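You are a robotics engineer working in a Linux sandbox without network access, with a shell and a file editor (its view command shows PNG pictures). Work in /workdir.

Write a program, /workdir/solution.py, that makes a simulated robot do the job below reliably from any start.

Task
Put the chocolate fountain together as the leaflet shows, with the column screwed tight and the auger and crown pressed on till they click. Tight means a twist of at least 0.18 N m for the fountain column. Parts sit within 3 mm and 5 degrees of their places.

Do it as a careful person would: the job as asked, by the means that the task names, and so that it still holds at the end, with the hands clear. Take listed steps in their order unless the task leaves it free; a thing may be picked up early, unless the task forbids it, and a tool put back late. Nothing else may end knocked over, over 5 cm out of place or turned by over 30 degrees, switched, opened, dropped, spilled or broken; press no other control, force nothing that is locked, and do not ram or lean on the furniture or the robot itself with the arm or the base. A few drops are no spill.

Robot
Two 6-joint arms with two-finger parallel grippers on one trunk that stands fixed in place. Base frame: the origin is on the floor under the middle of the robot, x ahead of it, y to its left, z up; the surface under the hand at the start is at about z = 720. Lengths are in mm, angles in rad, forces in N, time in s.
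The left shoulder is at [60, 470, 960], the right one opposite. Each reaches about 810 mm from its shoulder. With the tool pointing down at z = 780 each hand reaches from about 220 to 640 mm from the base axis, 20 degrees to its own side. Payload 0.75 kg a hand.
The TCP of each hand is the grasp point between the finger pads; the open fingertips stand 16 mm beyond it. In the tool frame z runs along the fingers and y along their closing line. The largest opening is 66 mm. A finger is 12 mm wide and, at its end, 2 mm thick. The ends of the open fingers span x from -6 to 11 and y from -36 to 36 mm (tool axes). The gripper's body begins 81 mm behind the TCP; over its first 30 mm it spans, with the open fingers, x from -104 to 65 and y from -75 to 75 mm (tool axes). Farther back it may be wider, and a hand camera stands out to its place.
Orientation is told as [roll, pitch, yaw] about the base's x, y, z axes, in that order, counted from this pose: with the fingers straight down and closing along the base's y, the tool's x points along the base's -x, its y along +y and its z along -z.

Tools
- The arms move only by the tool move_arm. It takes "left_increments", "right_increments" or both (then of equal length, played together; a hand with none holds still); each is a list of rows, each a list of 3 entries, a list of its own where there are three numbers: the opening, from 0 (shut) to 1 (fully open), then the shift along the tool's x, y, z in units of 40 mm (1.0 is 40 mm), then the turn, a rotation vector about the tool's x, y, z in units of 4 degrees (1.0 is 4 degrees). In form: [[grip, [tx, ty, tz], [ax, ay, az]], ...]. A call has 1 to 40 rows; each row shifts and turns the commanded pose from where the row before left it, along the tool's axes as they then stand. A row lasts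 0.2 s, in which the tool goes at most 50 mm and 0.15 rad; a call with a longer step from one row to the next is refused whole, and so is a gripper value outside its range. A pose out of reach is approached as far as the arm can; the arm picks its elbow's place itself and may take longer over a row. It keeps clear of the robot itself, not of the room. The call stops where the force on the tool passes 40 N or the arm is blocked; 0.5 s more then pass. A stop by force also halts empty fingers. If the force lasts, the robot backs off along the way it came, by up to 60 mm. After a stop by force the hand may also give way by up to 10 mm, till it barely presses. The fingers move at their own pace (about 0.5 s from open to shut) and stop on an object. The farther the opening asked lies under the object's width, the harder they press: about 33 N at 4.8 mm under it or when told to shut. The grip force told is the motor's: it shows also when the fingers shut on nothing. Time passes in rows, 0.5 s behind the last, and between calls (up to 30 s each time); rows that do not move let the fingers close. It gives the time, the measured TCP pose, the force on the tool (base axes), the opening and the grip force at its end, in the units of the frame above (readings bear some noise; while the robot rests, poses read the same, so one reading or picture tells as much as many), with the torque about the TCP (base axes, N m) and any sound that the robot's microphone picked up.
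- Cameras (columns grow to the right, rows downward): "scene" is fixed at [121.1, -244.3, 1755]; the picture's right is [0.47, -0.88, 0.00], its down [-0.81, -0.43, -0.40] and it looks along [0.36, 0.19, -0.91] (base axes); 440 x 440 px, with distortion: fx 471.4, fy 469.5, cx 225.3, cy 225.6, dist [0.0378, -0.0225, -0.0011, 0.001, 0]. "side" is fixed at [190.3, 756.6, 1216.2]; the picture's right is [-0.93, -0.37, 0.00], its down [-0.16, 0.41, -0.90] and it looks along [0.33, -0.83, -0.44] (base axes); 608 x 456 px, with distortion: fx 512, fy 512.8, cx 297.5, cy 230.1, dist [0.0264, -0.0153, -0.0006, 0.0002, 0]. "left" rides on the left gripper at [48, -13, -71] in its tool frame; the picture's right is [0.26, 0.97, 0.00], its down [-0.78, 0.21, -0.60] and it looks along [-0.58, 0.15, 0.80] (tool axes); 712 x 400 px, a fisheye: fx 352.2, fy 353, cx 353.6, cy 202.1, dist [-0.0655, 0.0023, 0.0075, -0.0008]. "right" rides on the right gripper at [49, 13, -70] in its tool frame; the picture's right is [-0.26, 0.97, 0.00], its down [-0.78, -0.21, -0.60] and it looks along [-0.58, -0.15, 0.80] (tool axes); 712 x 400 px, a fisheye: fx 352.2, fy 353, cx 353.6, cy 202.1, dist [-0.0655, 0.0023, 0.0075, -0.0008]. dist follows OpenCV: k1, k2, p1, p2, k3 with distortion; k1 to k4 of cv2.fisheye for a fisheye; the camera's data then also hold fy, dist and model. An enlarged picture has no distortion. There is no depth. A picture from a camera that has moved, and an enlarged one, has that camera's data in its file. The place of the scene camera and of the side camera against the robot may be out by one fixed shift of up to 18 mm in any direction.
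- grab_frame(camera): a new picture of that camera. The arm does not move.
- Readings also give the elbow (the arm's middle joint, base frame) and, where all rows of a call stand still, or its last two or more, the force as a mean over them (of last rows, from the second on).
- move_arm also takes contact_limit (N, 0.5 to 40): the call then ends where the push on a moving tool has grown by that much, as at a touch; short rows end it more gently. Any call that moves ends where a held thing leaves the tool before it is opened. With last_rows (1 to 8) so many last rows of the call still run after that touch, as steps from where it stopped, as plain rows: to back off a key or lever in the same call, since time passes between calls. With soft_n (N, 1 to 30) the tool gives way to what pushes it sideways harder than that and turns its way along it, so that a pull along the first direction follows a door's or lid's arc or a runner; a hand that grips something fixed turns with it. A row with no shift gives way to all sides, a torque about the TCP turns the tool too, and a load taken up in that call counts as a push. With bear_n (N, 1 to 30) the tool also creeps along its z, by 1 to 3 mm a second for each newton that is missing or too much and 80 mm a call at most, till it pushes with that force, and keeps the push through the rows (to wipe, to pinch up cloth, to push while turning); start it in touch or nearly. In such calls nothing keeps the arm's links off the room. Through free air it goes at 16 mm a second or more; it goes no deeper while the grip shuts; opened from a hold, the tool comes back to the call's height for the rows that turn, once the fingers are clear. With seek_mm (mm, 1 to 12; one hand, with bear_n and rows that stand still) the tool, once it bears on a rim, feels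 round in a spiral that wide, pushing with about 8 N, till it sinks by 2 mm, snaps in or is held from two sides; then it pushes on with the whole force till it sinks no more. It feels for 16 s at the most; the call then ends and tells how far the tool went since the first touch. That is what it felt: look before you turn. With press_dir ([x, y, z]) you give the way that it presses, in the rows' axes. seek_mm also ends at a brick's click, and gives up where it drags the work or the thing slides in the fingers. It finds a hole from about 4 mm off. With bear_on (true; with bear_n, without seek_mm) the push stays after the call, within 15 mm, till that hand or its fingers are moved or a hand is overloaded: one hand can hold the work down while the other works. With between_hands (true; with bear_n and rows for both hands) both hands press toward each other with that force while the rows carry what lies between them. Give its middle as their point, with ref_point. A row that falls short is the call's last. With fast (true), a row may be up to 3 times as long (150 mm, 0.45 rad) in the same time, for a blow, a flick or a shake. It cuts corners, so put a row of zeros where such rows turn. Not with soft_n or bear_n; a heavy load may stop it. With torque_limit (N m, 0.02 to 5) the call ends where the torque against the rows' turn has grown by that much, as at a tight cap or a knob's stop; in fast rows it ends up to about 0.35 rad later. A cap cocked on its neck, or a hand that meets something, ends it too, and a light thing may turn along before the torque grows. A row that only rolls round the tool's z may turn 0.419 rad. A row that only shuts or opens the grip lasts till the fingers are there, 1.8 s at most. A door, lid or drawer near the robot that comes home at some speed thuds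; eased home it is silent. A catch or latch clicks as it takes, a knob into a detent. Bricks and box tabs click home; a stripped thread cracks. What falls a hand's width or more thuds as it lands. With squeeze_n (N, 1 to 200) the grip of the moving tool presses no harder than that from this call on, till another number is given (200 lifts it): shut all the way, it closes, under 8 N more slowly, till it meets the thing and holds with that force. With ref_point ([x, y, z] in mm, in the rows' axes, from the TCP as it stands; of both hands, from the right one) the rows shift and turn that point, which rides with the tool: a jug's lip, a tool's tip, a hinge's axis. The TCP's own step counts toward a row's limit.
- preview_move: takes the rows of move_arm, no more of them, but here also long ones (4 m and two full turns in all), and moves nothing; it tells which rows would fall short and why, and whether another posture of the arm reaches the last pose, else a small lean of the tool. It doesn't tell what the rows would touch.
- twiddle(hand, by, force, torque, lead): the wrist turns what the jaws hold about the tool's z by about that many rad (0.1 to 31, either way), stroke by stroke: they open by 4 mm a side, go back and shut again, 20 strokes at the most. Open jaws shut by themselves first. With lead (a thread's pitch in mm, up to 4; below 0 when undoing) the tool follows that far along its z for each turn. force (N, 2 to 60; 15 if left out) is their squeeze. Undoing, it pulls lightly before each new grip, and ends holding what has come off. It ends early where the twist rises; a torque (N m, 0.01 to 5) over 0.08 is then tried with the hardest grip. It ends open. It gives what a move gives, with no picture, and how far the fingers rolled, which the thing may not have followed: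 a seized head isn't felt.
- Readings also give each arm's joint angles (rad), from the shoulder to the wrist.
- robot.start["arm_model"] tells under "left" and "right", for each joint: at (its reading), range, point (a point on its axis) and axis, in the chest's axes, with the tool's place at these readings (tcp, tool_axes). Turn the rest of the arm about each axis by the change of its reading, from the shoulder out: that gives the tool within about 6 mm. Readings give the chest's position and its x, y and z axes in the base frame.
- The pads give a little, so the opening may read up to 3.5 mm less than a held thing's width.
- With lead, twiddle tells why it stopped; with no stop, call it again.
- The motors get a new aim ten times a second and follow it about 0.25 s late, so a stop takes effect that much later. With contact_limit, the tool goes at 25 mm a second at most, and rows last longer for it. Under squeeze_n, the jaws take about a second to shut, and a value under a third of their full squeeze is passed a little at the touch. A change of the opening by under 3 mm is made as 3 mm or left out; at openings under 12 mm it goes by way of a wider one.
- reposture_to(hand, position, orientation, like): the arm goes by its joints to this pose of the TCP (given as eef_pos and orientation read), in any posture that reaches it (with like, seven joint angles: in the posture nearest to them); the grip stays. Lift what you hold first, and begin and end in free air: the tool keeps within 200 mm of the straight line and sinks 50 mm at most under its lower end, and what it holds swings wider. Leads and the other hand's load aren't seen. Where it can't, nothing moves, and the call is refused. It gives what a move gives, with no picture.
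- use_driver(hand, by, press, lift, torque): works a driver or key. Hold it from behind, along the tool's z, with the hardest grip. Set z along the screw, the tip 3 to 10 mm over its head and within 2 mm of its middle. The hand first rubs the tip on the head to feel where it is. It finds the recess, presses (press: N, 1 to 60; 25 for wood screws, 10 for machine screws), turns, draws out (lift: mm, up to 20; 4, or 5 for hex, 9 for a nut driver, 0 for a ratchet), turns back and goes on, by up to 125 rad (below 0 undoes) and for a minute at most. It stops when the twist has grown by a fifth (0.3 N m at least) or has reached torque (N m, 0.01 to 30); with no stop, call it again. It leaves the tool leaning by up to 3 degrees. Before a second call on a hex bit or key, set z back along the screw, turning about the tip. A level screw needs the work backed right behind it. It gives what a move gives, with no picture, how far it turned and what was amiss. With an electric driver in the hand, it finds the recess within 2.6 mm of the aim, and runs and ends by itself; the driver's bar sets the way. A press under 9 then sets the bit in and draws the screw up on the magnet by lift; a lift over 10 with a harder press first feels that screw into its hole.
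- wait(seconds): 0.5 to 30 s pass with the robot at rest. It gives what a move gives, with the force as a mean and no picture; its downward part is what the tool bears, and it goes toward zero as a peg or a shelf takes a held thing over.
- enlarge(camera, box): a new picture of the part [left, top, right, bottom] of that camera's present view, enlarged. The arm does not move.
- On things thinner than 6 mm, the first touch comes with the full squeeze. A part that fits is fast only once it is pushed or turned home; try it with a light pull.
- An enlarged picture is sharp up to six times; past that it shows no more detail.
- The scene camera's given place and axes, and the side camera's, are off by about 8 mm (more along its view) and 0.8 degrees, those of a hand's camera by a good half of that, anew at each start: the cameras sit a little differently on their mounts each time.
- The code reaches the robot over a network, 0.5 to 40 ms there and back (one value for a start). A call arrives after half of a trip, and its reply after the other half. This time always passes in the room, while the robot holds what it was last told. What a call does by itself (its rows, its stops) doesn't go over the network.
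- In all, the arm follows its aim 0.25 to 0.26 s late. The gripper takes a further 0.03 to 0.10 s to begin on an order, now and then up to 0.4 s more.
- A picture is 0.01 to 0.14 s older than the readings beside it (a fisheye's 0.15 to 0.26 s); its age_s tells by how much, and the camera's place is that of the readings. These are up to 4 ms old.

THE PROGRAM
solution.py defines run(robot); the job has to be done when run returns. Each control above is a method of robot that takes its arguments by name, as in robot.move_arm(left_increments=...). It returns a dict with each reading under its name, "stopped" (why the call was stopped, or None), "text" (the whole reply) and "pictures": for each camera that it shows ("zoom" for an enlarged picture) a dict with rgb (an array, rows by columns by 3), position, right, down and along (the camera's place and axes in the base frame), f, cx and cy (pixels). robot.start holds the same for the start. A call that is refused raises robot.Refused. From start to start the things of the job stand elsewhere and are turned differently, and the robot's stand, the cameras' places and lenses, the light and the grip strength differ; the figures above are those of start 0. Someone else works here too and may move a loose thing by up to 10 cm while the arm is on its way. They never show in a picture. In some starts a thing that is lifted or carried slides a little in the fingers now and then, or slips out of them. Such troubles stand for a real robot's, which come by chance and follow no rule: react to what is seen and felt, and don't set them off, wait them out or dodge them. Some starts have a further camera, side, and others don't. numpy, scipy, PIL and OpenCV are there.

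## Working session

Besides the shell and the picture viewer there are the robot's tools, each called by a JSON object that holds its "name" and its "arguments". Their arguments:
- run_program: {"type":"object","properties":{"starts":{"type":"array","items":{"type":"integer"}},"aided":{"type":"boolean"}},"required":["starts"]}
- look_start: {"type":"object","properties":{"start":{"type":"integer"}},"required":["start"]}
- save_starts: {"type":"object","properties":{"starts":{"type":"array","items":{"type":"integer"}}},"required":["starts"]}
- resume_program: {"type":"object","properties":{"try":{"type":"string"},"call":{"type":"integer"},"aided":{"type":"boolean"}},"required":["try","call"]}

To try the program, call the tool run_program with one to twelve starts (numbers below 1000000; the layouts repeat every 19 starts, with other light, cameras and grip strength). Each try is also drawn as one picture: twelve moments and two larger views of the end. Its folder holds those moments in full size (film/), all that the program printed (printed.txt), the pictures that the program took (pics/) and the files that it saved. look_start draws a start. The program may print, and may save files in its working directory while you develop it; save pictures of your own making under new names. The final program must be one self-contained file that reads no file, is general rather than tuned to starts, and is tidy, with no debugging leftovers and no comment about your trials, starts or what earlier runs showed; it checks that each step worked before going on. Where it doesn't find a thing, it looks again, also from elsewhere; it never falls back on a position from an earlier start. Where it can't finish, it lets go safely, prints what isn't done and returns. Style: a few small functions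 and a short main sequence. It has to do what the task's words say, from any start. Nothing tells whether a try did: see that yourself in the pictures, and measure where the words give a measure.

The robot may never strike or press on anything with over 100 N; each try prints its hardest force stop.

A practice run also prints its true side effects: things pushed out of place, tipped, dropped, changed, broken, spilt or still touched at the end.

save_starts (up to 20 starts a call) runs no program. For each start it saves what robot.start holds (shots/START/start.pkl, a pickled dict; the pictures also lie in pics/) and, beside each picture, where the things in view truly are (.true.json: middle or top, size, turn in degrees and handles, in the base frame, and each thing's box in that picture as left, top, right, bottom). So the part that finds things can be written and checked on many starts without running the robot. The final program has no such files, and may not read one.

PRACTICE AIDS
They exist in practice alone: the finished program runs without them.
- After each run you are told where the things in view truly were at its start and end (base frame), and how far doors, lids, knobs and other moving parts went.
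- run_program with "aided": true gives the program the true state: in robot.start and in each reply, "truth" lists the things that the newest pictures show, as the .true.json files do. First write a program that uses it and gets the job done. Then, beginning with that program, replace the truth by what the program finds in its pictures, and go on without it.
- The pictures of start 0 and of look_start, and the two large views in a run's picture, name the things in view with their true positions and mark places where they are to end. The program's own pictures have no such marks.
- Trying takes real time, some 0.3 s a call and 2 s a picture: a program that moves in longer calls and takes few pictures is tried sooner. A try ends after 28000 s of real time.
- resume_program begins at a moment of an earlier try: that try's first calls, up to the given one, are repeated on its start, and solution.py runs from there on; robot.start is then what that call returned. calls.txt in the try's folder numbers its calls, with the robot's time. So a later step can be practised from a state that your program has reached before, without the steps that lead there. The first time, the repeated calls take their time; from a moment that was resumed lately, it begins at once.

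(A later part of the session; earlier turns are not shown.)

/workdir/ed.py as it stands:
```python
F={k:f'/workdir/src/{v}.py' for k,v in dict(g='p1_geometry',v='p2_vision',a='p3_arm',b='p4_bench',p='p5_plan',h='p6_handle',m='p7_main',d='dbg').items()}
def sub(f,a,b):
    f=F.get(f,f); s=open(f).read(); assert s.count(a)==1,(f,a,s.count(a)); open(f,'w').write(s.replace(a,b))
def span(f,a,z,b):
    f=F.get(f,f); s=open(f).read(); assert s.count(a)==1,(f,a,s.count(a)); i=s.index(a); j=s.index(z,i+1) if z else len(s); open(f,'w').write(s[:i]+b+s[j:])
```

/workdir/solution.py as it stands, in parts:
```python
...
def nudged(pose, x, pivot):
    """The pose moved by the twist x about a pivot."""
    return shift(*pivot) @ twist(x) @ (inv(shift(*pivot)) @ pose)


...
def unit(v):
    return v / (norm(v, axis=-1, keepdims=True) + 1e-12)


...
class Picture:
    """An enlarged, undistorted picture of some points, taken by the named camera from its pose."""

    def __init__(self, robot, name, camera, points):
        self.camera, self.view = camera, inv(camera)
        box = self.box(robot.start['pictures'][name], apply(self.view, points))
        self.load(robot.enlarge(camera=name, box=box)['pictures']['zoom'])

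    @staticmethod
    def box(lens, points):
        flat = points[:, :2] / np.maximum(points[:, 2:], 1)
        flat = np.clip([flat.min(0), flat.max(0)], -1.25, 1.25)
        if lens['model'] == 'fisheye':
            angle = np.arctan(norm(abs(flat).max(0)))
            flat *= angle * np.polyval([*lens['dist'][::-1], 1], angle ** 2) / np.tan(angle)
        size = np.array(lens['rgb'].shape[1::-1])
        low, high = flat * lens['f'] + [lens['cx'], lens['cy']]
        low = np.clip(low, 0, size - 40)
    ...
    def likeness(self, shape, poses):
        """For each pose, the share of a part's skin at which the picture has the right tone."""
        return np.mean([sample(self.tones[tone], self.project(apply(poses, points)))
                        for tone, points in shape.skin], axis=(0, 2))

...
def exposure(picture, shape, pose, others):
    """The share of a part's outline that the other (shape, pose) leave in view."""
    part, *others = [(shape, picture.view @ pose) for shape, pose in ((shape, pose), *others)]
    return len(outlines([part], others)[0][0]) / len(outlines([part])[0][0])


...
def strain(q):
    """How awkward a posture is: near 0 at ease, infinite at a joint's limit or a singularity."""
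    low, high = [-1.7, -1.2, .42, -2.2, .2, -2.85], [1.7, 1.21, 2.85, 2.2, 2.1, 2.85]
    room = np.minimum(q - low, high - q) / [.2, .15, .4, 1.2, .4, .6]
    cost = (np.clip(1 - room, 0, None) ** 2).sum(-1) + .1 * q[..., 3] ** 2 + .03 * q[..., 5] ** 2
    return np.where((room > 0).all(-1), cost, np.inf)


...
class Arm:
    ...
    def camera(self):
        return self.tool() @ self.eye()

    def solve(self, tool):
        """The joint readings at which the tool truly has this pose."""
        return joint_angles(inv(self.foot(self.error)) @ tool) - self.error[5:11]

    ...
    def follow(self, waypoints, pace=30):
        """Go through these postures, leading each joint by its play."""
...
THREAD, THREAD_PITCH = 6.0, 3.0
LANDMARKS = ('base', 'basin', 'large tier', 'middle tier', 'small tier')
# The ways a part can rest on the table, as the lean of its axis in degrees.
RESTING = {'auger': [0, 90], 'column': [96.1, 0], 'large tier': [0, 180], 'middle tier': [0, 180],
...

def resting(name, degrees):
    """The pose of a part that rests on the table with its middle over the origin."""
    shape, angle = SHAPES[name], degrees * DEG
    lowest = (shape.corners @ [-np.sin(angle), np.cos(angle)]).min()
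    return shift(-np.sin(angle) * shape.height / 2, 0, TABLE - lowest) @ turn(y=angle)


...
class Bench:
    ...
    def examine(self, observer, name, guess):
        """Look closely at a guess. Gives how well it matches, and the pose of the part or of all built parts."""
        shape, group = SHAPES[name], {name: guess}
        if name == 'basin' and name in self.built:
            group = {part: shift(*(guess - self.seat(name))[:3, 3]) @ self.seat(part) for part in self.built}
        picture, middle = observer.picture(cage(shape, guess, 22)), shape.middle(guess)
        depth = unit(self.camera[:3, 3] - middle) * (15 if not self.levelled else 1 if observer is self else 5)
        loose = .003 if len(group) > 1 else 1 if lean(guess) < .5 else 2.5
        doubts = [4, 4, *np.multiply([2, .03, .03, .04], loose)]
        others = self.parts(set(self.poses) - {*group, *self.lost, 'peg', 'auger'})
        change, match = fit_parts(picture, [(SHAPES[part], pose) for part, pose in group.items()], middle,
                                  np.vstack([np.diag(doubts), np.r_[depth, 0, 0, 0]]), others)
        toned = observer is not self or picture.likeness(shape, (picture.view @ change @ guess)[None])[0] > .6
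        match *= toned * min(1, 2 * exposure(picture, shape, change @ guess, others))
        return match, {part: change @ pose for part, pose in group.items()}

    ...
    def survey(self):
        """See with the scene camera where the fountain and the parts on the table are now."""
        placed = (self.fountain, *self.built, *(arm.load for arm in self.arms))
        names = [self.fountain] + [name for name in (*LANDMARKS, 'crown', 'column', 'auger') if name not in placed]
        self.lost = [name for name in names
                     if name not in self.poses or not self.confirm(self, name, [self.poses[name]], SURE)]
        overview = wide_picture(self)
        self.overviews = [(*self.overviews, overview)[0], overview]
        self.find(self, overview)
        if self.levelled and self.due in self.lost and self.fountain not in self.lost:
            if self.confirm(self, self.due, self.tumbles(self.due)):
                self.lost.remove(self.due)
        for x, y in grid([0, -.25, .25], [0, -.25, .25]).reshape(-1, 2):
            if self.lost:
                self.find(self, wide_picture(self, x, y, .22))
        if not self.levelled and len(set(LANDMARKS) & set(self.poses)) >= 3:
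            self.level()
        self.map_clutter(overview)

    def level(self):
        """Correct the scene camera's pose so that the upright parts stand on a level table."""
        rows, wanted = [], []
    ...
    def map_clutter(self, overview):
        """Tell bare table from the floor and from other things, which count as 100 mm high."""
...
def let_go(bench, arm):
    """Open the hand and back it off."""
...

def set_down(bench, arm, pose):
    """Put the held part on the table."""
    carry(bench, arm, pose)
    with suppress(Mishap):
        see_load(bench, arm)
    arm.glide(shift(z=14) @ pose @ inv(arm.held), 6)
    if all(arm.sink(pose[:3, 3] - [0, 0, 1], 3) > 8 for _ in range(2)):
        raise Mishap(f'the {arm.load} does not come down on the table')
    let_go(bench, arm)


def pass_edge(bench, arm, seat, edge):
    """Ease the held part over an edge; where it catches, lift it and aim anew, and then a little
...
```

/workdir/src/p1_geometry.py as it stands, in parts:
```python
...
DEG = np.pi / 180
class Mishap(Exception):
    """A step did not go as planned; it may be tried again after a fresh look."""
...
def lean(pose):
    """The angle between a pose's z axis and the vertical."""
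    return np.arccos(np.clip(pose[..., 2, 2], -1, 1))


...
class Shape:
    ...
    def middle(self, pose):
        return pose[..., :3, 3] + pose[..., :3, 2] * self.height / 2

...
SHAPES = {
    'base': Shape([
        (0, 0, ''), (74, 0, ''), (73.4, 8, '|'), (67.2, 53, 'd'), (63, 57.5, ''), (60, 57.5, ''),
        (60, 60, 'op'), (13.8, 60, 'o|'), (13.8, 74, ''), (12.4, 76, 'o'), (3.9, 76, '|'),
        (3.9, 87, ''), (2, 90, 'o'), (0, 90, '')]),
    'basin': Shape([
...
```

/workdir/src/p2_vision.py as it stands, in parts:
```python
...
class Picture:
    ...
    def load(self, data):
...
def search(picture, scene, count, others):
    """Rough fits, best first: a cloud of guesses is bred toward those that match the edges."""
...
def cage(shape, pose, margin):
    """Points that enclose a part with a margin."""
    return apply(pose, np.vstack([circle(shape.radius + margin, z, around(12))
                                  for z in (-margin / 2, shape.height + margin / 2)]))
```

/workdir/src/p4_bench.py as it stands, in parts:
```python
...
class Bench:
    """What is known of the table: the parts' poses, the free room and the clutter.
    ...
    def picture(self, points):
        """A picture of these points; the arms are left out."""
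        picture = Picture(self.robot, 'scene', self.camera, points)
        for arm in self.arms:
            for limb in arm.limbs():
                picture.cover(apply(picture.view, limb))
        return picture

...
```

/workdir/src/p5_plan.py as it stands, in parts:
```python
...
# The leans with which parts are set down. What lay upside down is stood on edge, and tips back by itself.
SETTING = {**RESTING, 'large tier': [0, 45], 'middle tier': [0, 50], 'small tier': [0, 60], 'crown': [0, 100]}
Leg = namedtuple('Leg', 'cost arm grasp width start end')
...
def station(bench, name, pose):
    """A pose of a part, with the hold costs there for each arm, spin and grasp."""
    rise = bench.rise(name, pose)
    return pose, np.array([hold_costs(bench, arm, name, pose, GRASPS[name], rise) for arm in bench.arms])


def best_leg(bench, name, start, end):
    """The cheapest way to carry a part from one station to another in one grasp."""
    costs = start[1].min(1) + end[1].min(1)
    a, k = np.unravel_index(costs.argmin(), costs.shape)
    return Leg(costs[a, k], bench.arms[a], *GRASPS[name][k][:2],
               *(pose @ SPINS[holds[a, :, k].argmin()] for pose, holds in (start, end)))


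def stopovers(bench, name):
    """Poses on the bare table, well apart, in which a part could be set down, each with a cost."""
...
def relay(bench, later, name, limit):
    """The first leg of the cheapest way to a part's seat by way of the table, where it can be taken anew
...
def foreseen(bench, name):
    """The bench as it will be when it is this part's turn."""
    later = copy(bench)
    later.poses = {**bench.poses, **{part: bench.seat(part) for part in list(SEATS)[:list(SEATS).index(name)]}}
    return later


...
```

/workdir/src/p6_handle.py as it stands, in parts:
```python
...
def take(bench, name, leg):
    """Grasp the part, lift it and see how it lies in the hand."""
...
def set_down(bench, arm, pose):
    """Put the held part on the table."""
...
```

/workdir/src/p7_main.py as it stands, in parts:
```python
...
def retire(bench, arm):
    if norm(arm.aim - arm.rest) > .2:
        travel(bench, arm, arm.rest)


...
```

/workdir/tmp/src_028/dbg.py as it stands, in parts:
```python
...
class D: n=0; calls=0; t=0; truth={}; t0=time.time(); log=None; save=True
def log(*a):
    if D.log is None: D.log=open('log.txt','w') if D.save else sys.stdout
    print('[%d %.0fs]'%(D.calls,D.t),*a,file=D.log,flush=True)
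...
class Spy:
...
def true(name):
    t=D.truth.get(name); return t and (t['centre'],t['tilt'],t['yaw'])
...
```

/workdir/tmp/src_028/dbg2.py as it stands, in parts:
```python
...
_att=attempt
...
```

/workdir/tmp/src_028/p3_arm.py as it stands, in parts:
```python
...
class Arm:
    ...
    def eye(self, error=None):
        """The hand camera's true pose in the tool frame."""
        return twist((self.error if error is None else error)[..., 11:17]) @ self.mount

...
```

```bash
cd /workdir
cat > e_tmp.py <<'E'
from ed import *
sub('p',"'large tier': [0, 45], 'middle tier': [0, 50], 'small tier': [0, 60]","'large tier': [0, 68], 'middle tier': [0, 65], 'small tier': [0, 60]")
E
python3 e_tmp.py
cat > src/dbg6.py <<'E'
# flip test
def shot(b,n,tag):
    p=b.picture(cage(SHAPES[n],b.poses[n] if n in b.poses else np.eye(4),70)); D.n+=1
    cv2.imwrite('f%03d.jpg'%D.n,p.rgb[:,:,::-1]); log('SHOT',D.n,tag,true(n))
def over(b,n):
    look_for(b,n)
    keep=SETTING[n]; SETTING[n]=[100]
    try:
        here=station(b,n,b.poses[n]); legs=[(l.cost+c,l) for p,c in stopovers(b,n) for l in [best_leg(b,n,here,station(b,n,p))]]
    finally: SETTING[n]=keep
    c,leg=min(legs,key=lambda o:o[0]); log('OVER',n,round(c,2),round(180-lean(leg.grasp)/DEG),leg.width)
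    if not np.isfinite(c): return
    take(b,n,leg); set_down(b,leg.arm,leg.end); retire(b,leg.arm)
def upright(b,n):
    for _ in range(3):
        look_for(b,n); shot(b,n,'before')
        if lean(b.poses[n])<.2: return log('UPRIGHT',n,true(n))
        log('FROM',n,round(lean(b.poses[n])/DEG),true(n))
        leg=relay(b,foreseen(b,n),n,np.inf)
        if not leg: return log('NO LEG',n)
        log('BACK',n,round(leg.cost,2),round(180-lean(leg.grasp)/DEG),leg.width,'end lean',round(lean(leg.end)/DEG),'tool',round(180-lean(leg.end@leg.grasp)/DEG),SHAPES[n].middle(leg.end).round())
        take(b,n,leg); set_down(b,leg.arm,leg.end); shot(b,n,'released'); retire(b,leg.arm)
def run(robot):
    b=Bench(Spy(robot)); attempt(b,prepare)
    for n in ('large tier','middle tier','small tier'): attempt(b,over,n); attempt(b,upright,n)
    log('END')
def attempt(b,step,*a): return D.t<1000 and _att(b,step,*a)
_lf=look_for
def look_for(b,*n):
    if D.t>1000: raise Mishap('late')
    _lf(b,*n)
E
./lg 030_start93 . 3000 | grep -E "FROM column|no grasp|PLAN column" | head
```

```text
[70 123s] FROM column [571. -208. 731.] 95 ([587,-208,742],96,-24)
[70 123s] PLAN column right 3.62 False tilt 81 w 48
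[219 311s] FROM column [571. -207. 727.] 95 ([587,-208,742],96,-24)
[219 311s] PLAN column right inf True tilt 40 w 30
[219 311s] MISHAP reach_for no grasp suits the column
[235 324s] FROM column [571. -207. 726.] 95 ([587,-208,742],96,-24)
[235 324s] PLAN column right inf True tilt 40 w 30
[235 324s] MISHAP reach_for no grasp suits the column
[251 337s] FROM column [571. -207. 732.] 95 ([587,-208,742],96,-24)
[251 337s] PLAN column right 3.34 False tilt 81 w 48
```

```bash
cd /workdir && python3 - <<'E'
import re,glob,collections,numpy as np
R=collections.defaultdict(list)
for f in glob.glob('runs/0[23][09]_start*/log.txt'):
    for l in open(f):
        m=re.search(r'FROM (\w+)[ a-z]*\[\s*(\S+)\s+(\S+)\s+(\S+)\s*\] (\d+) \(\[(\S+), (\S+), (\S+)\], (\d+)',l)
        if m:
            v=[float(x) for x in m.groups()[1:]]
            if abs(v[3]-v[7])<8 and abs(v[0]-v[4])<30 and abs(v[1]-v[5])<30 and v[6]<795: R[m.group(1),round(v[7]/10)*10].append((int(v[2]-v[6]),int(v[3]-v[7])))
for k,v in sorted(R.items()): print(k,sorted(x for x,_ in v),'lean',min(y for _,y in v),max(y for _,y in v))
E
```

```text
('auger', 0) [-2, -2, -1, -1, -1, -1, -1, -1, -1, -1, -1, -1, -1, 0, 0, 0, 0, 0, 0, 0, 0, 0, 0, 0, 0, 0, 0, 0, 0, 0, 0, 0, 0, 0, 0, 0, 0, 0, 0, 0, 1] lean 0 0
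('auger', 90) [-4, -3, -2, -1, 1, 1, 2] lean -1 2
('basin', 0) [-1, -1, -1, 0, 0, 0, 0, 0, 0, 0, 0, 0, 0, 0, 0, 0, 0, 0, 0, 0, 0, 0, 0, 0, 0, 0, 0, 0, 0, 0, 0, 0, 0, 0, 0, 0, 0, 0, 0, 0, 1, 1, 1, 1, 1, 1] lean 0 0
('column', 100) [-16, -15, -11, -11, -10, -9, -8, -7, -7, -7, -6, -5, -5, -5, -5, -4, -4, -4, -4, -4, -3, -3, -3, -3, -2, -2, -2, -2, -2, -1, -1, 0, 0, 0, 0, 0, 0, 0, 0, 0, 0, 1, 2, 2, 2, 2, 2, 2, 3, 3, 4, 4] lean -2 3
('crown', 0) [0, 0, 0, 0, 0, 0, 1, 1, 1, 1, 1, 1, 1, 1, 1, 1, 1, 1, 1, 1, 1, 1, 2, 2, 2, 2, 2, 2, 2, 3, 4, 4] lean 0 0
('crown', 70) [0, 1, 1] lean 0 0
('crown', 180) [1] lean 0 0
('large', 0) [-2, -1, 0, 0, 0, 0, 0, 0, 0, 0, 0, 0, 0, 0, 0, 0, 0, 0, 0, 0, 0, 0, 1, 1, 1, 1, 1, 1, 1, 1, 1, 1, 1, 1, 1, 1, 1, 1, 1, 1, 1, 1, 2, 3, 3] lean 0 0
('large', 180) [-2, -1, -1, -1, -1, 0, 0, 0, 0, 0, 0, 1] lean 0 0
('middle', 0) [-2, -2, -1, -1, -1, -1, -1, 0, 0, 0, 0, 0, 0, 0, 0, 0, 0, 0, 0, 0, 0, 0, 0, 0, 1, 1, 1, 1, 1, 1, 1, 1, 1, 1, 1, 1, 1, 2, 2, 2] lean 0 0
('middle', 180) [0, 0] lean 0 0
('small', 0) [0, 0, 0, 0, 0, 0, 0, 0, 0, 0, 0, 0, 1, 1, 1, 1, 1, 1, 1, 1, 1, 1, 1, 1, 1, 1, 1, 1, 1, 1, 1, 1, 1, 2, 2, 2, 2, 2, 2, 2, 3] lean 0 0
('small', 180) [-1] lean 2 2
```

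```bash
cd /workdir && python3 - <<'E'
import glob,pickle,numpy as np,re,os
for d in sorted(glob.glob('runs/0[23][0679]_start*')):
    if not os.path.exists(d+'/log.txt'): continue
    for f in sorted(glob.glob(d+'/f*.pkl')):
        p=pickle.load(open(f,'rb'))
        if p['camera'][2,3]<1500 and len(p['parts'])==1:
            dist=np.linalg.norm(p['pivot']-p['camera'][:3,3])
            if dist>260 and p['r'][1]>.52: print(d[5:],f[-8:-4],p['parts'][0][0],int(dist),round(p['r'][1],2),p['pivot'].round())
E
```

```text
026_start58 f264 crown 413 0.63 [245. -80. 732.]
026_start61 f486 crown 321 0.58 [420. 195. 732.]
026_start61 f665 crown 409 0.55 [ 702. -134.  920.]
026_start61 f718 crown 460 0.6 [ 702. -134.  920.]
026_start61 f768 crown 1205 0.56 [568. 658. 732.]
026_start64 f503 crown 263 0.54 [570. -28. 919.]
026_start66 1009 auger 1125 0.59 [770. 782. 730.]
026_start66 1128 auger 1093 0.56 [762. 752. 730.]
026_start66 1267 auger 517 0.53 [728.   5. 730.]
026_start66 1333 auger 343 0.58 [722.  10. 730.]
026_start66 1335 auger 947 0.52 [832. 675. 730.]
026_start66 f179 auger 1095 0.54 [762. 752. 730.]
026_start66 f320 auger 411 0.52 [552. 552. 776.]
026_start66 f373 auger 713 0.58 [720. 765. 730.]
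026_start66 f577 auger 343 0.52 [722.  10. 730.]
026_start66 f579 auger 981 0.55 [845. 710. 730.]
026_start66 f697 auger 1091 0.53 [760. 748. 730.]
026_start66 f705 auger 542 0.54 [718.   0. 730.]
026_start66 f766 auger 726 0.52 [825. 568. 730.]
026_start66 f838 auger 406 0.54 [552. 542. 776.]
026_start66 f883 auger 393 0.58 [614.  50. 853.]
026_start66 f890 auger 713 0.58 [720. 765. 730.]
026_start73 f360 crown 565 0.53 [ 180. -438.  732.]
026_start73 f556 crown 957 0.57 [402. 445. 732.]
026_start73 f751 crown 961 0.65 [405. 448. 732.]
029_start92 f297 small tier 474 0.79 [ 543. -144.  888.]
030_start91 f368 middle tier 1189 0.72 [572. 765. 736.]
030_start91 f455 middle tier 1186 0.71 [565. 765. 729.]
030_start91 f495 middle tier 1190 0.74 [565. 765. 729.]
030_start91 f502 middle tier 1169 0.69 [582. 742. 736.]
030_start91 f588 middle tier 1186 0.7 [568. 765. 728.]
030_start91 f604 middle tier 788 0.65 [568. 765. 728.]
030_start91 f698 middle tier 1181 0.78 [571. 762. 727.]
030_start91 f714 middle tier 788 0.68 [571. 762. 727.]
030_start91 f808 middle tier 1183 0.52 [572. 762. 727.]
030_start91 f824 middle tier 788 0.57 [572. 762. 727.]
030_start91 f918 middle tier 1181 0.63 [572. 761. 728.]
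030_start91 f934 middle tier 785 0.69 [572. 761. 728.]
030_start97 1229 auger 420 0.56 [517. 528. 733.]
030_start97 f362 auger 812 0.55 [970. 398. 730.]
030_start97 f725 auger 424 0.53 [518. 534. 730.]
030_start97 f977 auger 420 0.53 [518. 528. 732.]
```

```bash
cd /workdir && cat > e_tmp.py <<'E'
from ed import *
sub('b',"""        toned = observer is not self or picture.likeness(shape, (picture.view @ change @ guess)[None])[0] > .6
        match *= toned * min(1, 2 * exposure(picture, shape, change @ guess, others))
""","""        if observer is self:
            match *= picture.likeness(shape, (picture.view @ change @ guess)[None])[0] > .6
        else:
            match -= max(norm(middle - observer.camera[:3, 3]) - CLOSE, 0) / 1500
        match *= min(1, 2 * exposure(picture, shape, change @ guess, others))
""")
sub('b',"""LANDMARKS = (""","""CLOSE = 250.0          # what a hand camera sees from farther away counts for less
LANDMARKS = (""")
sub('b',"""            self.level()
        self.map_clutter(overview)
""","""            self.level()
        for name in set(names) - set(self.lost):
            self.settle(name)
        self.map_clutter(overview)
""")
sub('b',"""    @staticmethod
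    def bedded(""","""    def settle(self, name):
        \"\"\"Take a part that nearly lies on the table to do so, since the scene camera judges depth poorly.\"\"\"
        pose, rest = self.poses[name], self.bedded(name, self.poses[name], self.camera)
        gap = norm(SHAPES[name].middle(pose) - SHAPES[name].middle(rest))
        if self.levelled and lean(pose) > .5 and abs(lean(pose) - lean(rest)) < 4 * DEG and gap < 14:
            self.poses[name] = rest

    @staticmethod
    def bedded(""")
E
python3 e_tmp.py && ./mkd dbg dbg2 dbg6 && python3 -m py_compile solution.py && echo ok
```

```text
ok
```

{"name": "run_program", "arguments": {"starts": [90,91,93,95,97,99], "aided": true}}

```text
start 90: the program ran to its end; ended at 670 s after 434 calls; force stops 0; side effects: none; picture: runs/031_start90/film.png
truly, at the start (base frame, mm): fountain base middle [476.0, 88.0, 765.0], turned -105.0 degrees; fountain basin middle [407.0, -153.0, 738.0], turned 63.0 degrees; large fountain tier middle [405.0, 356.0, 735.0], turned 87.0 degrees; middle fountain tier middle [600.0, 503.0, 735.0], turned 1.0 degrees; small fountain tier middle [651.0, 168.0, 735.0], turned 155.0 degrees; fountain auger middle [566.0, -76.0, 790.0], turned 98.0 degrees; fountain column middle [649.0, -103.0, 742.0], turned 88.0 degrees; fountain crown middle [539.0, 285.0, 732.0], turned 35.0 degrees; drying peg middle [566.0, -76.0, 733.0], turned 98.0 degrees
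truly, at the end (base frame, mm):

start 91: the program ran to its end; ended at 654 s after 404 calls; force stops 0; side effects: none; picture: runs/031_start91/film.png
truly, at the start (base frame, mm): fountain base middle [548.0, 33.0, 765.0], turned 128.0 degrees; fountain basin middle [353.0, -174.0, 738.0], turned 77.0 degrees; large fountain tier middle [308.0, 52.0, 735.0], turned -19.0 degrees; middle fountain tier middle [374.0, 216.0, 735.0], turned 34.0 degrees; small fountain tier middle [604.0, 198.0, 735.0], turned -26.0 degrees; fountain auger middle [471.0, -274.0, 790.0], turned 88.0 degrees; fountain column middle [586.0, -241.0, 742.0], turned -104.0 degrees; fountain crown middle [513.0, 453.0, 732.0], turned -75.0 degrees; drying peg middle [471.0, -274.0, 733.0], turned 88.0 degrees
truly, at the end (base frame, mm): fountain base middle [548.0, 33.0, 765.0], turned 128.0 degrees; fountain basin middle [353.0, -174.0, 738.0], turned 77.0 degrees; large fountain tier middle [392.0, 78.0, 735.0], turned 20.0 degrees; middle fountain tier middle [365.0, 220.0, 735.0], turned 122.0 degrees; small fountain tier middle [393.0, 491.0, 735.0], turned -160.0 degrees; fountain auger middle [471.0, -274.0, 790.0], turned 88.0 degrees; fountain column middle [586.0, -241.0, 742.0], turned -104.0 degrees; fountain crown middle [513.0, 453.0, 732.0], turned -75.0 degrees

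start 93: the program ran to its end; ended at 809 s after 511 calls; force stops 0; side effects: none; picture: runs/031_start93/film.png
truly, at the start (base frame, mm): fountain base middle [544.0, -47.0, 765.0], turned 175.0 degrees; fountain basin middle [369.0, -359.0, 738.0], turned 15.0 degrees; large fountain tier middle [363.0, 41.0, 735.0], turned 103.0 degrees; middle fountain tier middle [619.0, 116.0, 735.0], turned -13.0 degrees; small fountain tier middle [463.0, 237.0, 735.0], turned -157.0 degrees; fountain auger middle [690.0, -316.0, 790.0], turned 95.0 degrees; fountain column middle [587.0, -208.0, 742.0], turned -24.0 degrees; fountain crown middle [364.0, 237.0, 732.0], turned 179.0 degrees
truly, at the end (base frame, mm): fountain base middle [544.0, -47.0, 765.0], turned 175.0 degrees; fountain basin middle [369.0, -359.0, 738.0], turned 15.0 degrees; large fountain tier middle [405.0, -192.0, 735.0], turned -81.0 degrees; middle fountain tier middle [408.0, 82.0, 735.0], turned -53.0 degrees; small fountain tier middle [580.0, 418.0, 735.0], turned 171.0 degrees; fountain auger middle [690.0, -316.0, 790.0], turned 95.0 degrees; fountain column middle [587.0, -208.0, 742.0], turned -24.0 degrees; fountain crown middle [364.0, 237.0, 732.0], turned 179.0 degrees; tub lid middle [326.0, 743.0, 774.0], turned 130.0 degrees; food tub middle [326.0, 743.0, 746.0], turned 130.0 degrees; green tea sachet middle [365.0, 659.0, 723.0], turned 113.0 degrees

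start 95: the program ran to its end; ended at 1053 s after 1006 calls; force stops 0; side effects: none; picture: runs/031_start95/film.png
truly, at the start (base frame, mm): fountain base middle [584.0, -121.0, 765.0], turned -145.0 degrees; fountain basin middle [406.0, -358.0, 738.0], turned -167.0 degrees; large fountain tier middle [365.0, -18.0, 735.0], turned 71.0 degrees; middle fountain tier middle [527.0, 70.0, 735.0], turned 89.0 degrees; small fountain tier middle [547.0, 238.0, 735.0], turned -99.0 degrees; fountain auger middle [569.0, -385.0, 790.0], turned 109.0 degrees; fountain column middle [381.0, -203.0, 742.0], turned -178.0 degrees; fountain crown middle [388.0, 295.0, 732.0], turned -71.0 degrees; drying peg middle [569.0, -385.0, 733.0], turned 109.0 degrees; wide stock bag middle [446.0, 479.0, 760.0], turned 83.0 degrees
truly, at the end (base frame, mm): fountain base middle [584.0, -121.0, 765.0], turned -145.0 degrees; fountain basin middle [406.0, -358.0, 738.0], turned -167.0 degrees; large fountain tier middle [420.0, 191.0, 735.0], turned -34.0 degrees; middle fountain tier middle [432.0, 9.0, 747.0], turned -170.0 degrees; small fountain tier middle [547.0, 238.0, 735.0], turned -99.0 degrees; fountain auger middle [569.0, -385.0, 790.0], turned 109.0 degrees; fountain column middle [381.0, -203.0, 742.0], turned -178.0 degrees; fountain crown middle [388.0, 295.0, 732.0], turned -71.0 degrees; tub lid middle [410.0, 726.0, 774.0], turned 124.0 degrees; food tub middle [410.0, 726.0, 746.0], turned 124.0 degrees
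upright: the middle tier is not where it was
upright: the middle tier is not where it was
upright: the middle tier is not where it was
upright: the middle tier is not where it was
upright: the middle tier is not where it was
upright: the middle tier is not where it was
upright: late

start 97: the program ran to its end; ended at 1022 s after 687 calls; force stops 0; side effects: stock bag was pushed out of place; picture: runs/031_start97/film.png
truly, at the start (base frame, mm): fountain base middle [368.0, 52.0, 765.0], turned 1.0 degrees; fountain basin middle [454.0, -361.0, 738.0], turned 96.0 degrees; large fountain tier middle [391.0, -176.0, 735.0], turned 124.0 degrees; middle fountain tier middle [584.0, 5.0, 735.0], turned 45.0 degrees; small fountain tier middle [585.0, 144.0, 735.0], turned 129.0 degrees; fountain auger middle [658.0, -440.0, 790.0], turned 97.0 degrees; fountain column middle [566.0, -197.0, 742.0], turned -149.0 degrees; fountain crown middle [389.0, 231.0, 732.0], turned 142.0 degrees
truly, at the end (base frame, mm): fountain base middle [368.0, 52.0, 765.0], turned 1.0 degrees; fountain basin middle [454.0, -361.0, 738.0], turned 96.0 degrees; large fountain tier middle [400.0, -118.0, 735.0], turned 83.0 degrees; middle fountain tier middle [540.0, 41.0, 735.0], turned 6.0 degrees; small fountain tier middle [426.0, 562.0, 816.0], turned -25.0 degrees; fountain auger middle [658.0, -440.0, 790.0], turned 97.0 degrees; fountain column middle [566.0, -197.0, 742.0], turned -149.0 degrees; fountain crown middle [389.0, 231.0, 732.0], turned 142.0 degrees; wide stock bag middle [356.0, 564.0, 759.0]; tub lid middle [248.0, 765.0, 774.0], turned 120.0 degrees; food tub middle [248.0, 765.0, 746.0], turned 120.0 degrees; oblong stock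 bag middle [550.0, 796.0, 763.0], turned 58.0 degrees
upright: the small tier is not where it was
upright: the small tier is not where it was
upright: the small tier is not where it was
upright: the small tier is not where it was
upright: the small tier is not where it was
upright: the small tier is not where it was
upright: the small tier is not where it was

start 99: the program ran to its end; ended at 745 s after 484 calls; force stops 0; side effects: none; picture: runs/031_start99/film.png
truly, at the start (base frame, mm): fountain base middle [677.0, -141.0, 765.0], turned 43.0 degrees; fountain basin middle [525.0, -414.0, 738.0], turned -25.0 degrees; large fountain tier middle [405.0, -46.0, 735.0], turned -153.0 degrees; middle fountain tier middle [563.0, 30.0, 735.0], turned 90.0 degrees; small fountain tier middle [547.0, 189.0, 735.0], turned -2.0 degrees; fountain auger middle [741.0, -439.0, 790.0], turned 82.0 degrees; fountain column middle [500.0, -227.0, 742.0], turned 31.0 degrees; fountain crown middle [377.0, 134.0, 732.0], turned 132.0 degrees
truly, at the end (base frame, mm): fountain base middle [677.0, -141.0, 765.0], turned 43.0 degrees; fountain basin middle [525.0, -414.0, 738.0], turned -25.0 degrees; large fountain tier middle [484.0, -132.0, 735.0], turned -4.0 degrees; middle fountain tier middle [541.0, 149.0, 751.0], turned 31.0 degrees; small fountain tier middle [561.0, 176.0, 735.0], turned -1.0 degrees; fountain auger middle [741.0, -439.0, 790.0], turned 82.0 degrees; fountain column middle [500.0, -227.0, 742.0], turned 31.0 degrees; fountain crown middle [377.0, 134.0, 732.0], turned 132.0 degrees; tub lid middle [303.0, 645.0, 774.0], turned 136.0 degrees; food tub middle [303.0, 645.0, 746.0], turned 136.0 degrees
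upright: the middle tier is not where it was
upright: the fingers missed their hold
upright: the middle tier is not where it was
upright: the middle tier is not where it was
upright: the middle tier is not where it was
upright: the middle tier is not where it was
upright: the middle tier is not where it was
```

```bash
cd /workdir && for s in 90 91 93 95 97 99; do echo == $s; ./lg 031_start$s . 9000 | grep -E "OVER|BACK|UPRIGHT|released|NO LEG|MISHAP|FROM" | cut -c1-130 | head -19; done
```

```text
== 90
[58 119s] OVER large tier 0.51 25 51
[105 175s] FROM large tier 176 ([408,282,746],148,124)
[105 175s] BACK large tier 6.39 123 3 end lean 68 tool 62 [360. 340. 782.]
[134 244s] SHOT 61 released ([391,373,735],0,153)
[147 248s] UPRIGHT large tier ([391,373,735],0,153)
[156 248s] OVER middle tier 0.81 33 45
[202 307s] FROM middle tier 180 ([494,535,735],180,167)
[202 307s] BACK middle tier 6.57 125 3 end lean 65 tool 60 [340. 220. 771.]
[235 375s] SHOT 109 released ([408,257,735],0,158)
[248 380s] UPRIGHT middle tier ([408,257,735],0,158)
[257 380s] OVER small tier 1.09 40 39
[304 438s] FROM small tier 123 ([472,510,744],122,-119)
[304 438s] BACK small tier 6.77 124 3 end lean 60 tool 64 [520. 460. 761.]
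[336 510s] SHOT 160 released ([538,528,757],44,133)
[355 515s] FROM small tier 123 ([540,509,745],123,-153)
[355 515s] BACK small tier 6.77 128 3 end lean 60 tool 68 [530. 440. 761.]
[384 591s] SHOT 185 released ([559,503,756],40,3)
[400 596s] FROM small tier 180 ([559,519,735],180,64)
[400 596s] BACK small tier 6.87 124 3 end lean 60 tool 64 [520. 460. 761.]
== 91
[60 126s] OVER large tier 0.83 33 51
[107 187s] FROM large tier 180 ([348,37,735],180,65)
[107 187s] BACK large tier 7.06 123 3 end lean 68 tool 55 [370. 40. 782.]
[140 262s] SHOT 60 released ([392,78,735],0,20)
[153 268s] UPRIGHT large tier ([392,78,735],0,20)
[162 268s] OVER middle tier 0.67 33 45
[207 328s] FROM middle tier 180 ([404,260,746],137,165)
[207 328s] BACK middle tier 6.64 125 3 end lean 65 tool 62 [410. 250. 771.]
[239 401s] SHOT 108 released ([365,220,735],0,122)
[252 407s] UPRIGHT middle tier ([365,220,735],0,122)
[261 407s] OVER small tier 0.99 40 39
[309 472s] FROM small tier 123 ([419,363,744],122,167)
[309 472s] BACK small tier 6.81 128 3 end lean 60 tool 68 [430. 360. 761.]
[340 556s] SHOT 159 released ([365,316,755],38,-35)
[357 566s] FROM small tier 180 ([368,398,735],180,-97)
[357 566s] BACK small tier 6.87 128 3 end lean 60 tool 68 [430. 360. 761.]
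[391 644s] SHOT 181 released ([360,319,757],43,-85)
[404 650s] UPRIGHT small tier ([393,491,735],0,-160)
== 93
[70 122s] OVER large tier 0.79 33 51
[123 194s] FROM large tier 180 ([372,61,748],141,-33)
[123 194s] BACK large tier 7.57 123 3 end lean 68 tool 68 [370. -150. 782.]
[152 280s] SHOT 78 released ([405,-192,735],0,-81)
[172 285s] UPRIGHT large tier ([405,-192,735],0,-81)
[188 285s] OVER middle tier 0.95 46 45
[239 365s] FROM middle tier 180 ([370,28,745],143,173)
[239 365s] BACK middle tier 7.11 125 3 end lean 65 tool 62 [360. 40. 771.]
[268 445s] SHOT 147 released ([408,82,735],0,-53)
[288 451s] UPRIGHT middle tier ([408,82,735],0,-53)
[304 451s] OVER small tier 0.93 40 39
[362 533s] FROM small tier 123 ([486,286,745],123,102)
[362 533s] BACK small tier 7.09 128 3 end lean 60 tool 70 [490. 200. 761.]
[395 623s] SHOT 219 released ([518,263,754],35,-128)
[421 629s] FROM small tier 123 ([523,265,745],123,175)
[421 629s] BACK small tier 7.03 128 3 end lean 60 tool 72 [460. 300. 761.]
[451 712s] SHOT 251 released ([469,285,735],180,177)
[474 719s] FROM small tier 180 ([469,285,735],180,177)
[474 719s] BACK small tier 7.18 128 3 end lean 60 tool 70 [490. 200. 761.]
== 95
[58 111s] OVER large tier 0.91 40 51
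[106 174s] FROM large tier 180 ([398,-45,735],180,-179)
[106 174s] BACK large tier 7.4 123 3 end lean 68 tool 58 [390. 180. 782.]
[136 242s] SHOT 59 released ([420,191,735],0,-34)
[149 247s] UPRIGHT large tier ([420,191,735],0,-34)
[158 247s] OVER middle tier 1.08 40 45
[318 395s] FROM middle tier 172 ([432,9,747],131,-170)
[318 395s] BACK middle tier 7.12 125 3 end lean 65 tool 62 [430. 40. 771.]
[321 422s] MISHAP reach_for the middle tier is not where it was
[455 521s] FROM middle tier 173 ([432,9,747],131,-170)
[455 521s] BACK middle tier 7.12 125 3 end lean 65 tool 62 [430. 40. 771.]
[458 549s] MISHAP reach_for the middle tier is not where it was
[592 648s] FROM middle tier 173 ([432,9,747],131,-170)
[592 648s] BACK middle tier 7.12 125 3 end lean 65 tool 62 [430. 40. 771.]
[595 675s] MISHAP reach_for the middle tier is not where it was
[728 772s] FROM middle tier 174 ([432,9,747],131,-170)
[728 772s] BACK middle tier 7.12 125 3 end lean 65 tool 62 [430. 40. 771.]
[731 800s] MISHAP reach_for the middle tier is not where it was
[865 895s] FROM middle tier 174 ([432,9,747],131,-170)
== 97
[71 135s] OVER large tier 0.92 40 51
[117 193s] FROM large tier 180 ([406,-124,747],141,-29)
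[117 193s] BACK large tier 10.45 120 3 end lean 68 tool 52 [420. -150. 782.]
[149 274s] SHOT 72 released ([400,-118,735],0,83)
[163 283s] UPRIGHT large tier ([400,-118,735],0,83)
[172 283s] OVER middle tier 1.91 40 45
[219 347s] FROM middle tier 180 ([580,281,735],180,-48)
[219 347s] BACK middle tier 7.06 125 3 end lean 65 tool 60 [550. -20. 771.]
[252 414s] SHOT 120 released ([540,41,735],0,6)
[265 421s] UPRIGHT middle tier ([540,41,735],0,6)
[274 421s] OVER small tier 1.3 40 39
[325 484s] FROM small tier 123 ([570,272,744],122,-167)
[325 484s] BACK small tier 6.98 124 3 end lean 60 tool 64 [570. 270. 761.]
[353 556s] SHOT 171 released ([563,330,758],49,119)
[374 562s] FROM small tier 123 ([563,374,745],123,-117)
[374 562s] BACK small tier 6.84 124 3 end lean 60 tool 66 [540. 280. 761.]
[377 598s] MISHAP reach_for the small tier is not where it was
[398 604s] FROM small tier 123 ([563,374,745],123,-117)
[398 604s] BACK small tier 6.96 124 3 end lean 60 tool 64 [450. 330. 761.]
== 99
[63 111s] OVER large tier 1.04 40 51
[106 169s] FROM large tier 180 ([469,-90,735],180,98)
[106 169s] BACK large tier 7.38 123 3 end lean 68 tool 55 [460. -90. 782.]
[137 238s] SHOT 64 released ([484,-132,735],0,-4)
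[150 244s] UPRIGHT large tier ([484,-132,735],0,-4)
[159 244s] OVER middle tier 1.18 40 45
[216 311s] FROM middle tier 173 ([482,51,735],180,-63)
[216 311s] BACK middle tier 7.31 125 3 end lean 65 tool 62 [490. 50. 771.]
[220 346s] MISHAP reach_for the middle tier is not where it was
[239 356s] FROM middle tier 180 ([475,-18,735],180,-115)
[239 356s] BACK middle tier 7.48 125 3 end lean 65 tool 62 [490. 50. 771.]
[275 431s] SHOT 137 released ([490,102,765],45,-1)
[301 438s] FROM middle tier 169 ([506,162,751],20,-7)
[301 438s] BACK middle tier 8.85 121 3 end lean 65 tool 59 [410. 0. 771.]
[309 490s] MISHAP grip the fingers missed their hold
[362 501s] FROM middle tier 167 ([541,149,751],20,31)
[362 501s] BACK middle tier 8.0 121 3 end lean 65 tool 56 [490. 50. 771.]
[365 560s] MISHAP reach_for the middle tier is not where it was
[386 566s] FROM middle tier 165 ([541,149,751],20,31)
```

```bash
cd /workdir && python3 - <<'E'
import cv2,numpy as np
L=[(90,160),(90,185),(91,159),(93,219),(97,171),(99,137)]
ims=[cv2.resize(cv2.imread(f'runs/031_start{s}/f{n:03d}.jpg'),(400,400)) for s,n in L]
cv2.imwrite('tmp/a.png',np.vstack([np.hstack(ims[:3]),np.hstack(ims[3:])]))
E
./lg 031_start97 "\[398 604s" 9000 | grep -v -E "fit|sink" | cut -c1-150 | head -30
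```

```text
[398 604s] SHOT 210 before ([563,374,745],123,-117)
[398 604s] FROM small tier 123 ([563,374,745],123,-117)
[398 604s] BACK small tier 6.96 124 3 end lean 60 tool 64 [450. 330. 761.]
[401 641s] MISHAP reach_for the small tier is not where it was
[420 646s] survey lost []
[421 646s] SHOT 229 before ([563,374,745],123,-117)
[421 646s] FROM small tier 123 ([563,374,745],123,-117)
[421 646s] BACK small tier 6.84 124 3 end lean 60 tool 66 [540. 280. 761.]
[432 694s] SLID small tier [-1.6 0.4 -3.6 6.8 0.8 0.]
[432 694s] held small tier [0.2 1.3 -3.9 6.9 1. 0.1] 3.1 25.0
[449 714s] sunk small tier [4. -1.6 -1.1]
[453 718s] SHOT 237 released ([542,355,753],33,119)
[468 724s] survey lost []
[469 724s] SHOT 251 before ([570,408,735],180,-128)
[469 724s] FROM small tier 180 ([570,408,735],180,-128)
[469 724s] BACK small tier 6.64 128 3 end lean 60 tool 72 [460. 340. 761.]
[480 764s] SLID small tier [-2.3 1.9 -1.9 5.2 3.6 0.]
[480 764s] held small tier [0.7 3.3 -5.2 5.1 4.1 0.2] 2.9 25.1
[496 786s] sunk small tier [0.2 -2.6 2.]
[500 791s] SHOT 259 released ([476,409,754],35,72)
[587 796s] survey lost []
[588 796s] SHOT 337 before ([426,562,816],179,-25)
[588 796s] FROM small tier 123 ([426,562,816],179,-25)
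[588 796s] BACK small tier 6.37 128 3 end lean 60 tool 72 [470. 330. 761.]
[591 866s] MISHAP reach_for the small tier is not where it was
[611 870s] survey lost []
[612 870s] SHOT 357 before ([426,562,816],179,-25)
[612 870s] FROM small tier 123 ([426,562,816],179,-25)
[612 870s] BACK small tier 6.37 128 3 end lean 60 tool 72 [470. 330. 761.]
[615 902s] MISHAP reach_for the small tier is not where it was
```

View /workdir/tmp/a.png

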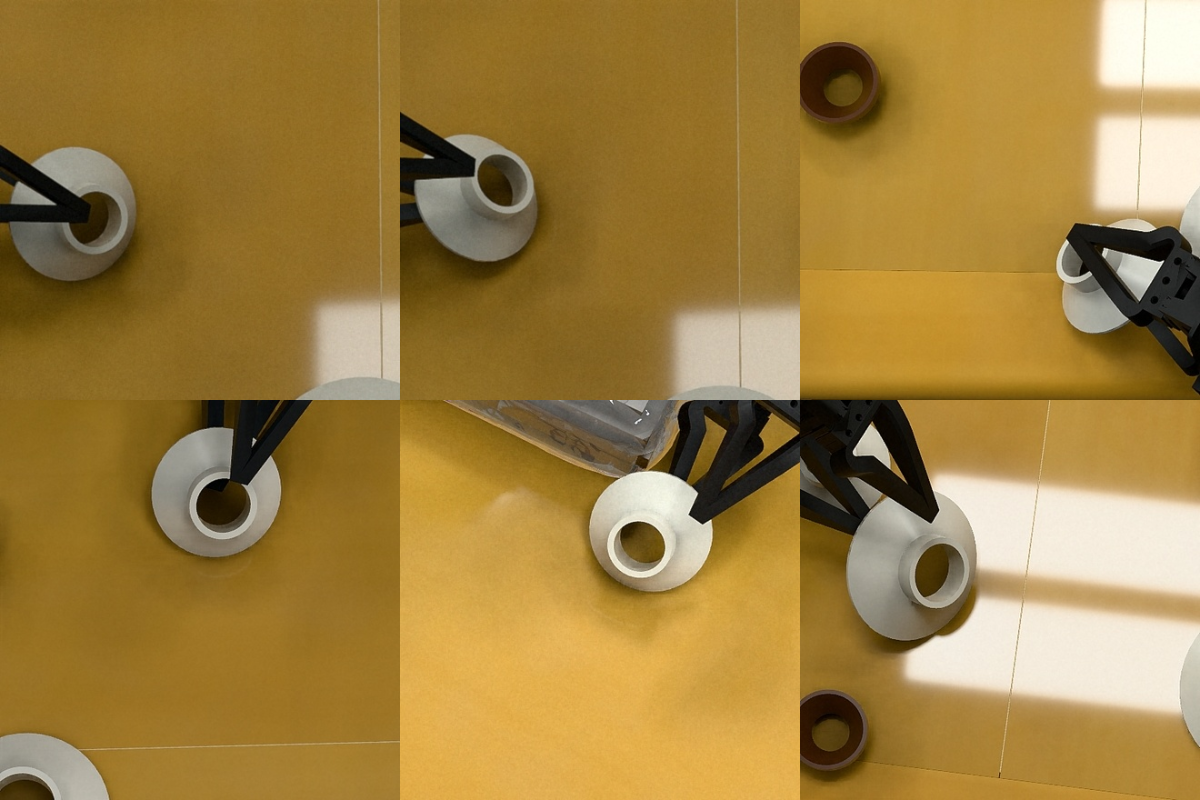

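```bash
cd /workdir && cat > e_tmp.py <<'E'
from ed import *
span('b',"# The ways a part can rest","def resting(","""# The ways a part can rest on the table, or propped on its neighbour, as the lean of its axis in degrees.
RESTING = {'basin': [0, 18], 'auger': [0, 90], 'column': [96.1, 0], 'large tier': [0, 18, 180],
           'middle tier': [0, 20, 132, 180], 'small tier': [0, 22, 123, 180], 'crown': [0, 180, 67]}


""")
sub('b',"1 if lean(guess) < .5 else 2.5","1 if lean(guess) < .2 else 2.5")
sub('p',"SETTING = {**RESTING, 'large tier': [0, 68], 'middle tier': [0, 65], 'small tier': [0, 60], 'crown': [0, 100]}",
"""SETTING = {'auger': [0, 90], 'column': [96.1, 0], 'large tier': [0, 68], 'middle tier': [0, 65],
           'small tier': [0, 60], 'crown': [0, 100]}""")
sub('h','''def set_down(bench, arm, pose):
    """Put the held part on the table."""
''','''def shed(arm):
    """Point the hand further down, so that a part that leans on a finger slides off it."""
    tool = arm.tool(arm.aim)
    axis = unit(np.cross(tool[:3, 2], [0, 0, -1]))
    q = arm.solve(nudged(tool, np.outer(np.linspace(0, 50 * DEG, 6), [0, 0, 0, *axis]), tool[:3, 3]))
    arm.follow([arm.aim, *q[np.isfinite(strain(q).cumsum())]], 15)


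def set_down(bench, arm, pose):
    """Put the held part on the table."""
    on_edge = 'tier' in arm.load and lean(pose) > .5
''')
sub('h','''does not come down on the table')
    let_go(bench, arm)
''','''does not come down on the table')
    let_go(bench, arm)
    if on_edge:
        shed(arm)
''')
sub('/workdir/src/dbg6.py',"('large tier','middle tier','small tier')","('small tier','middle tier','small tier','large tier')")
E
python3 e_tmp.py && ./mkd dbg dbg2 dbg6 && python3 -m py_compile solution.py && echo ok
```

```text
ok
```

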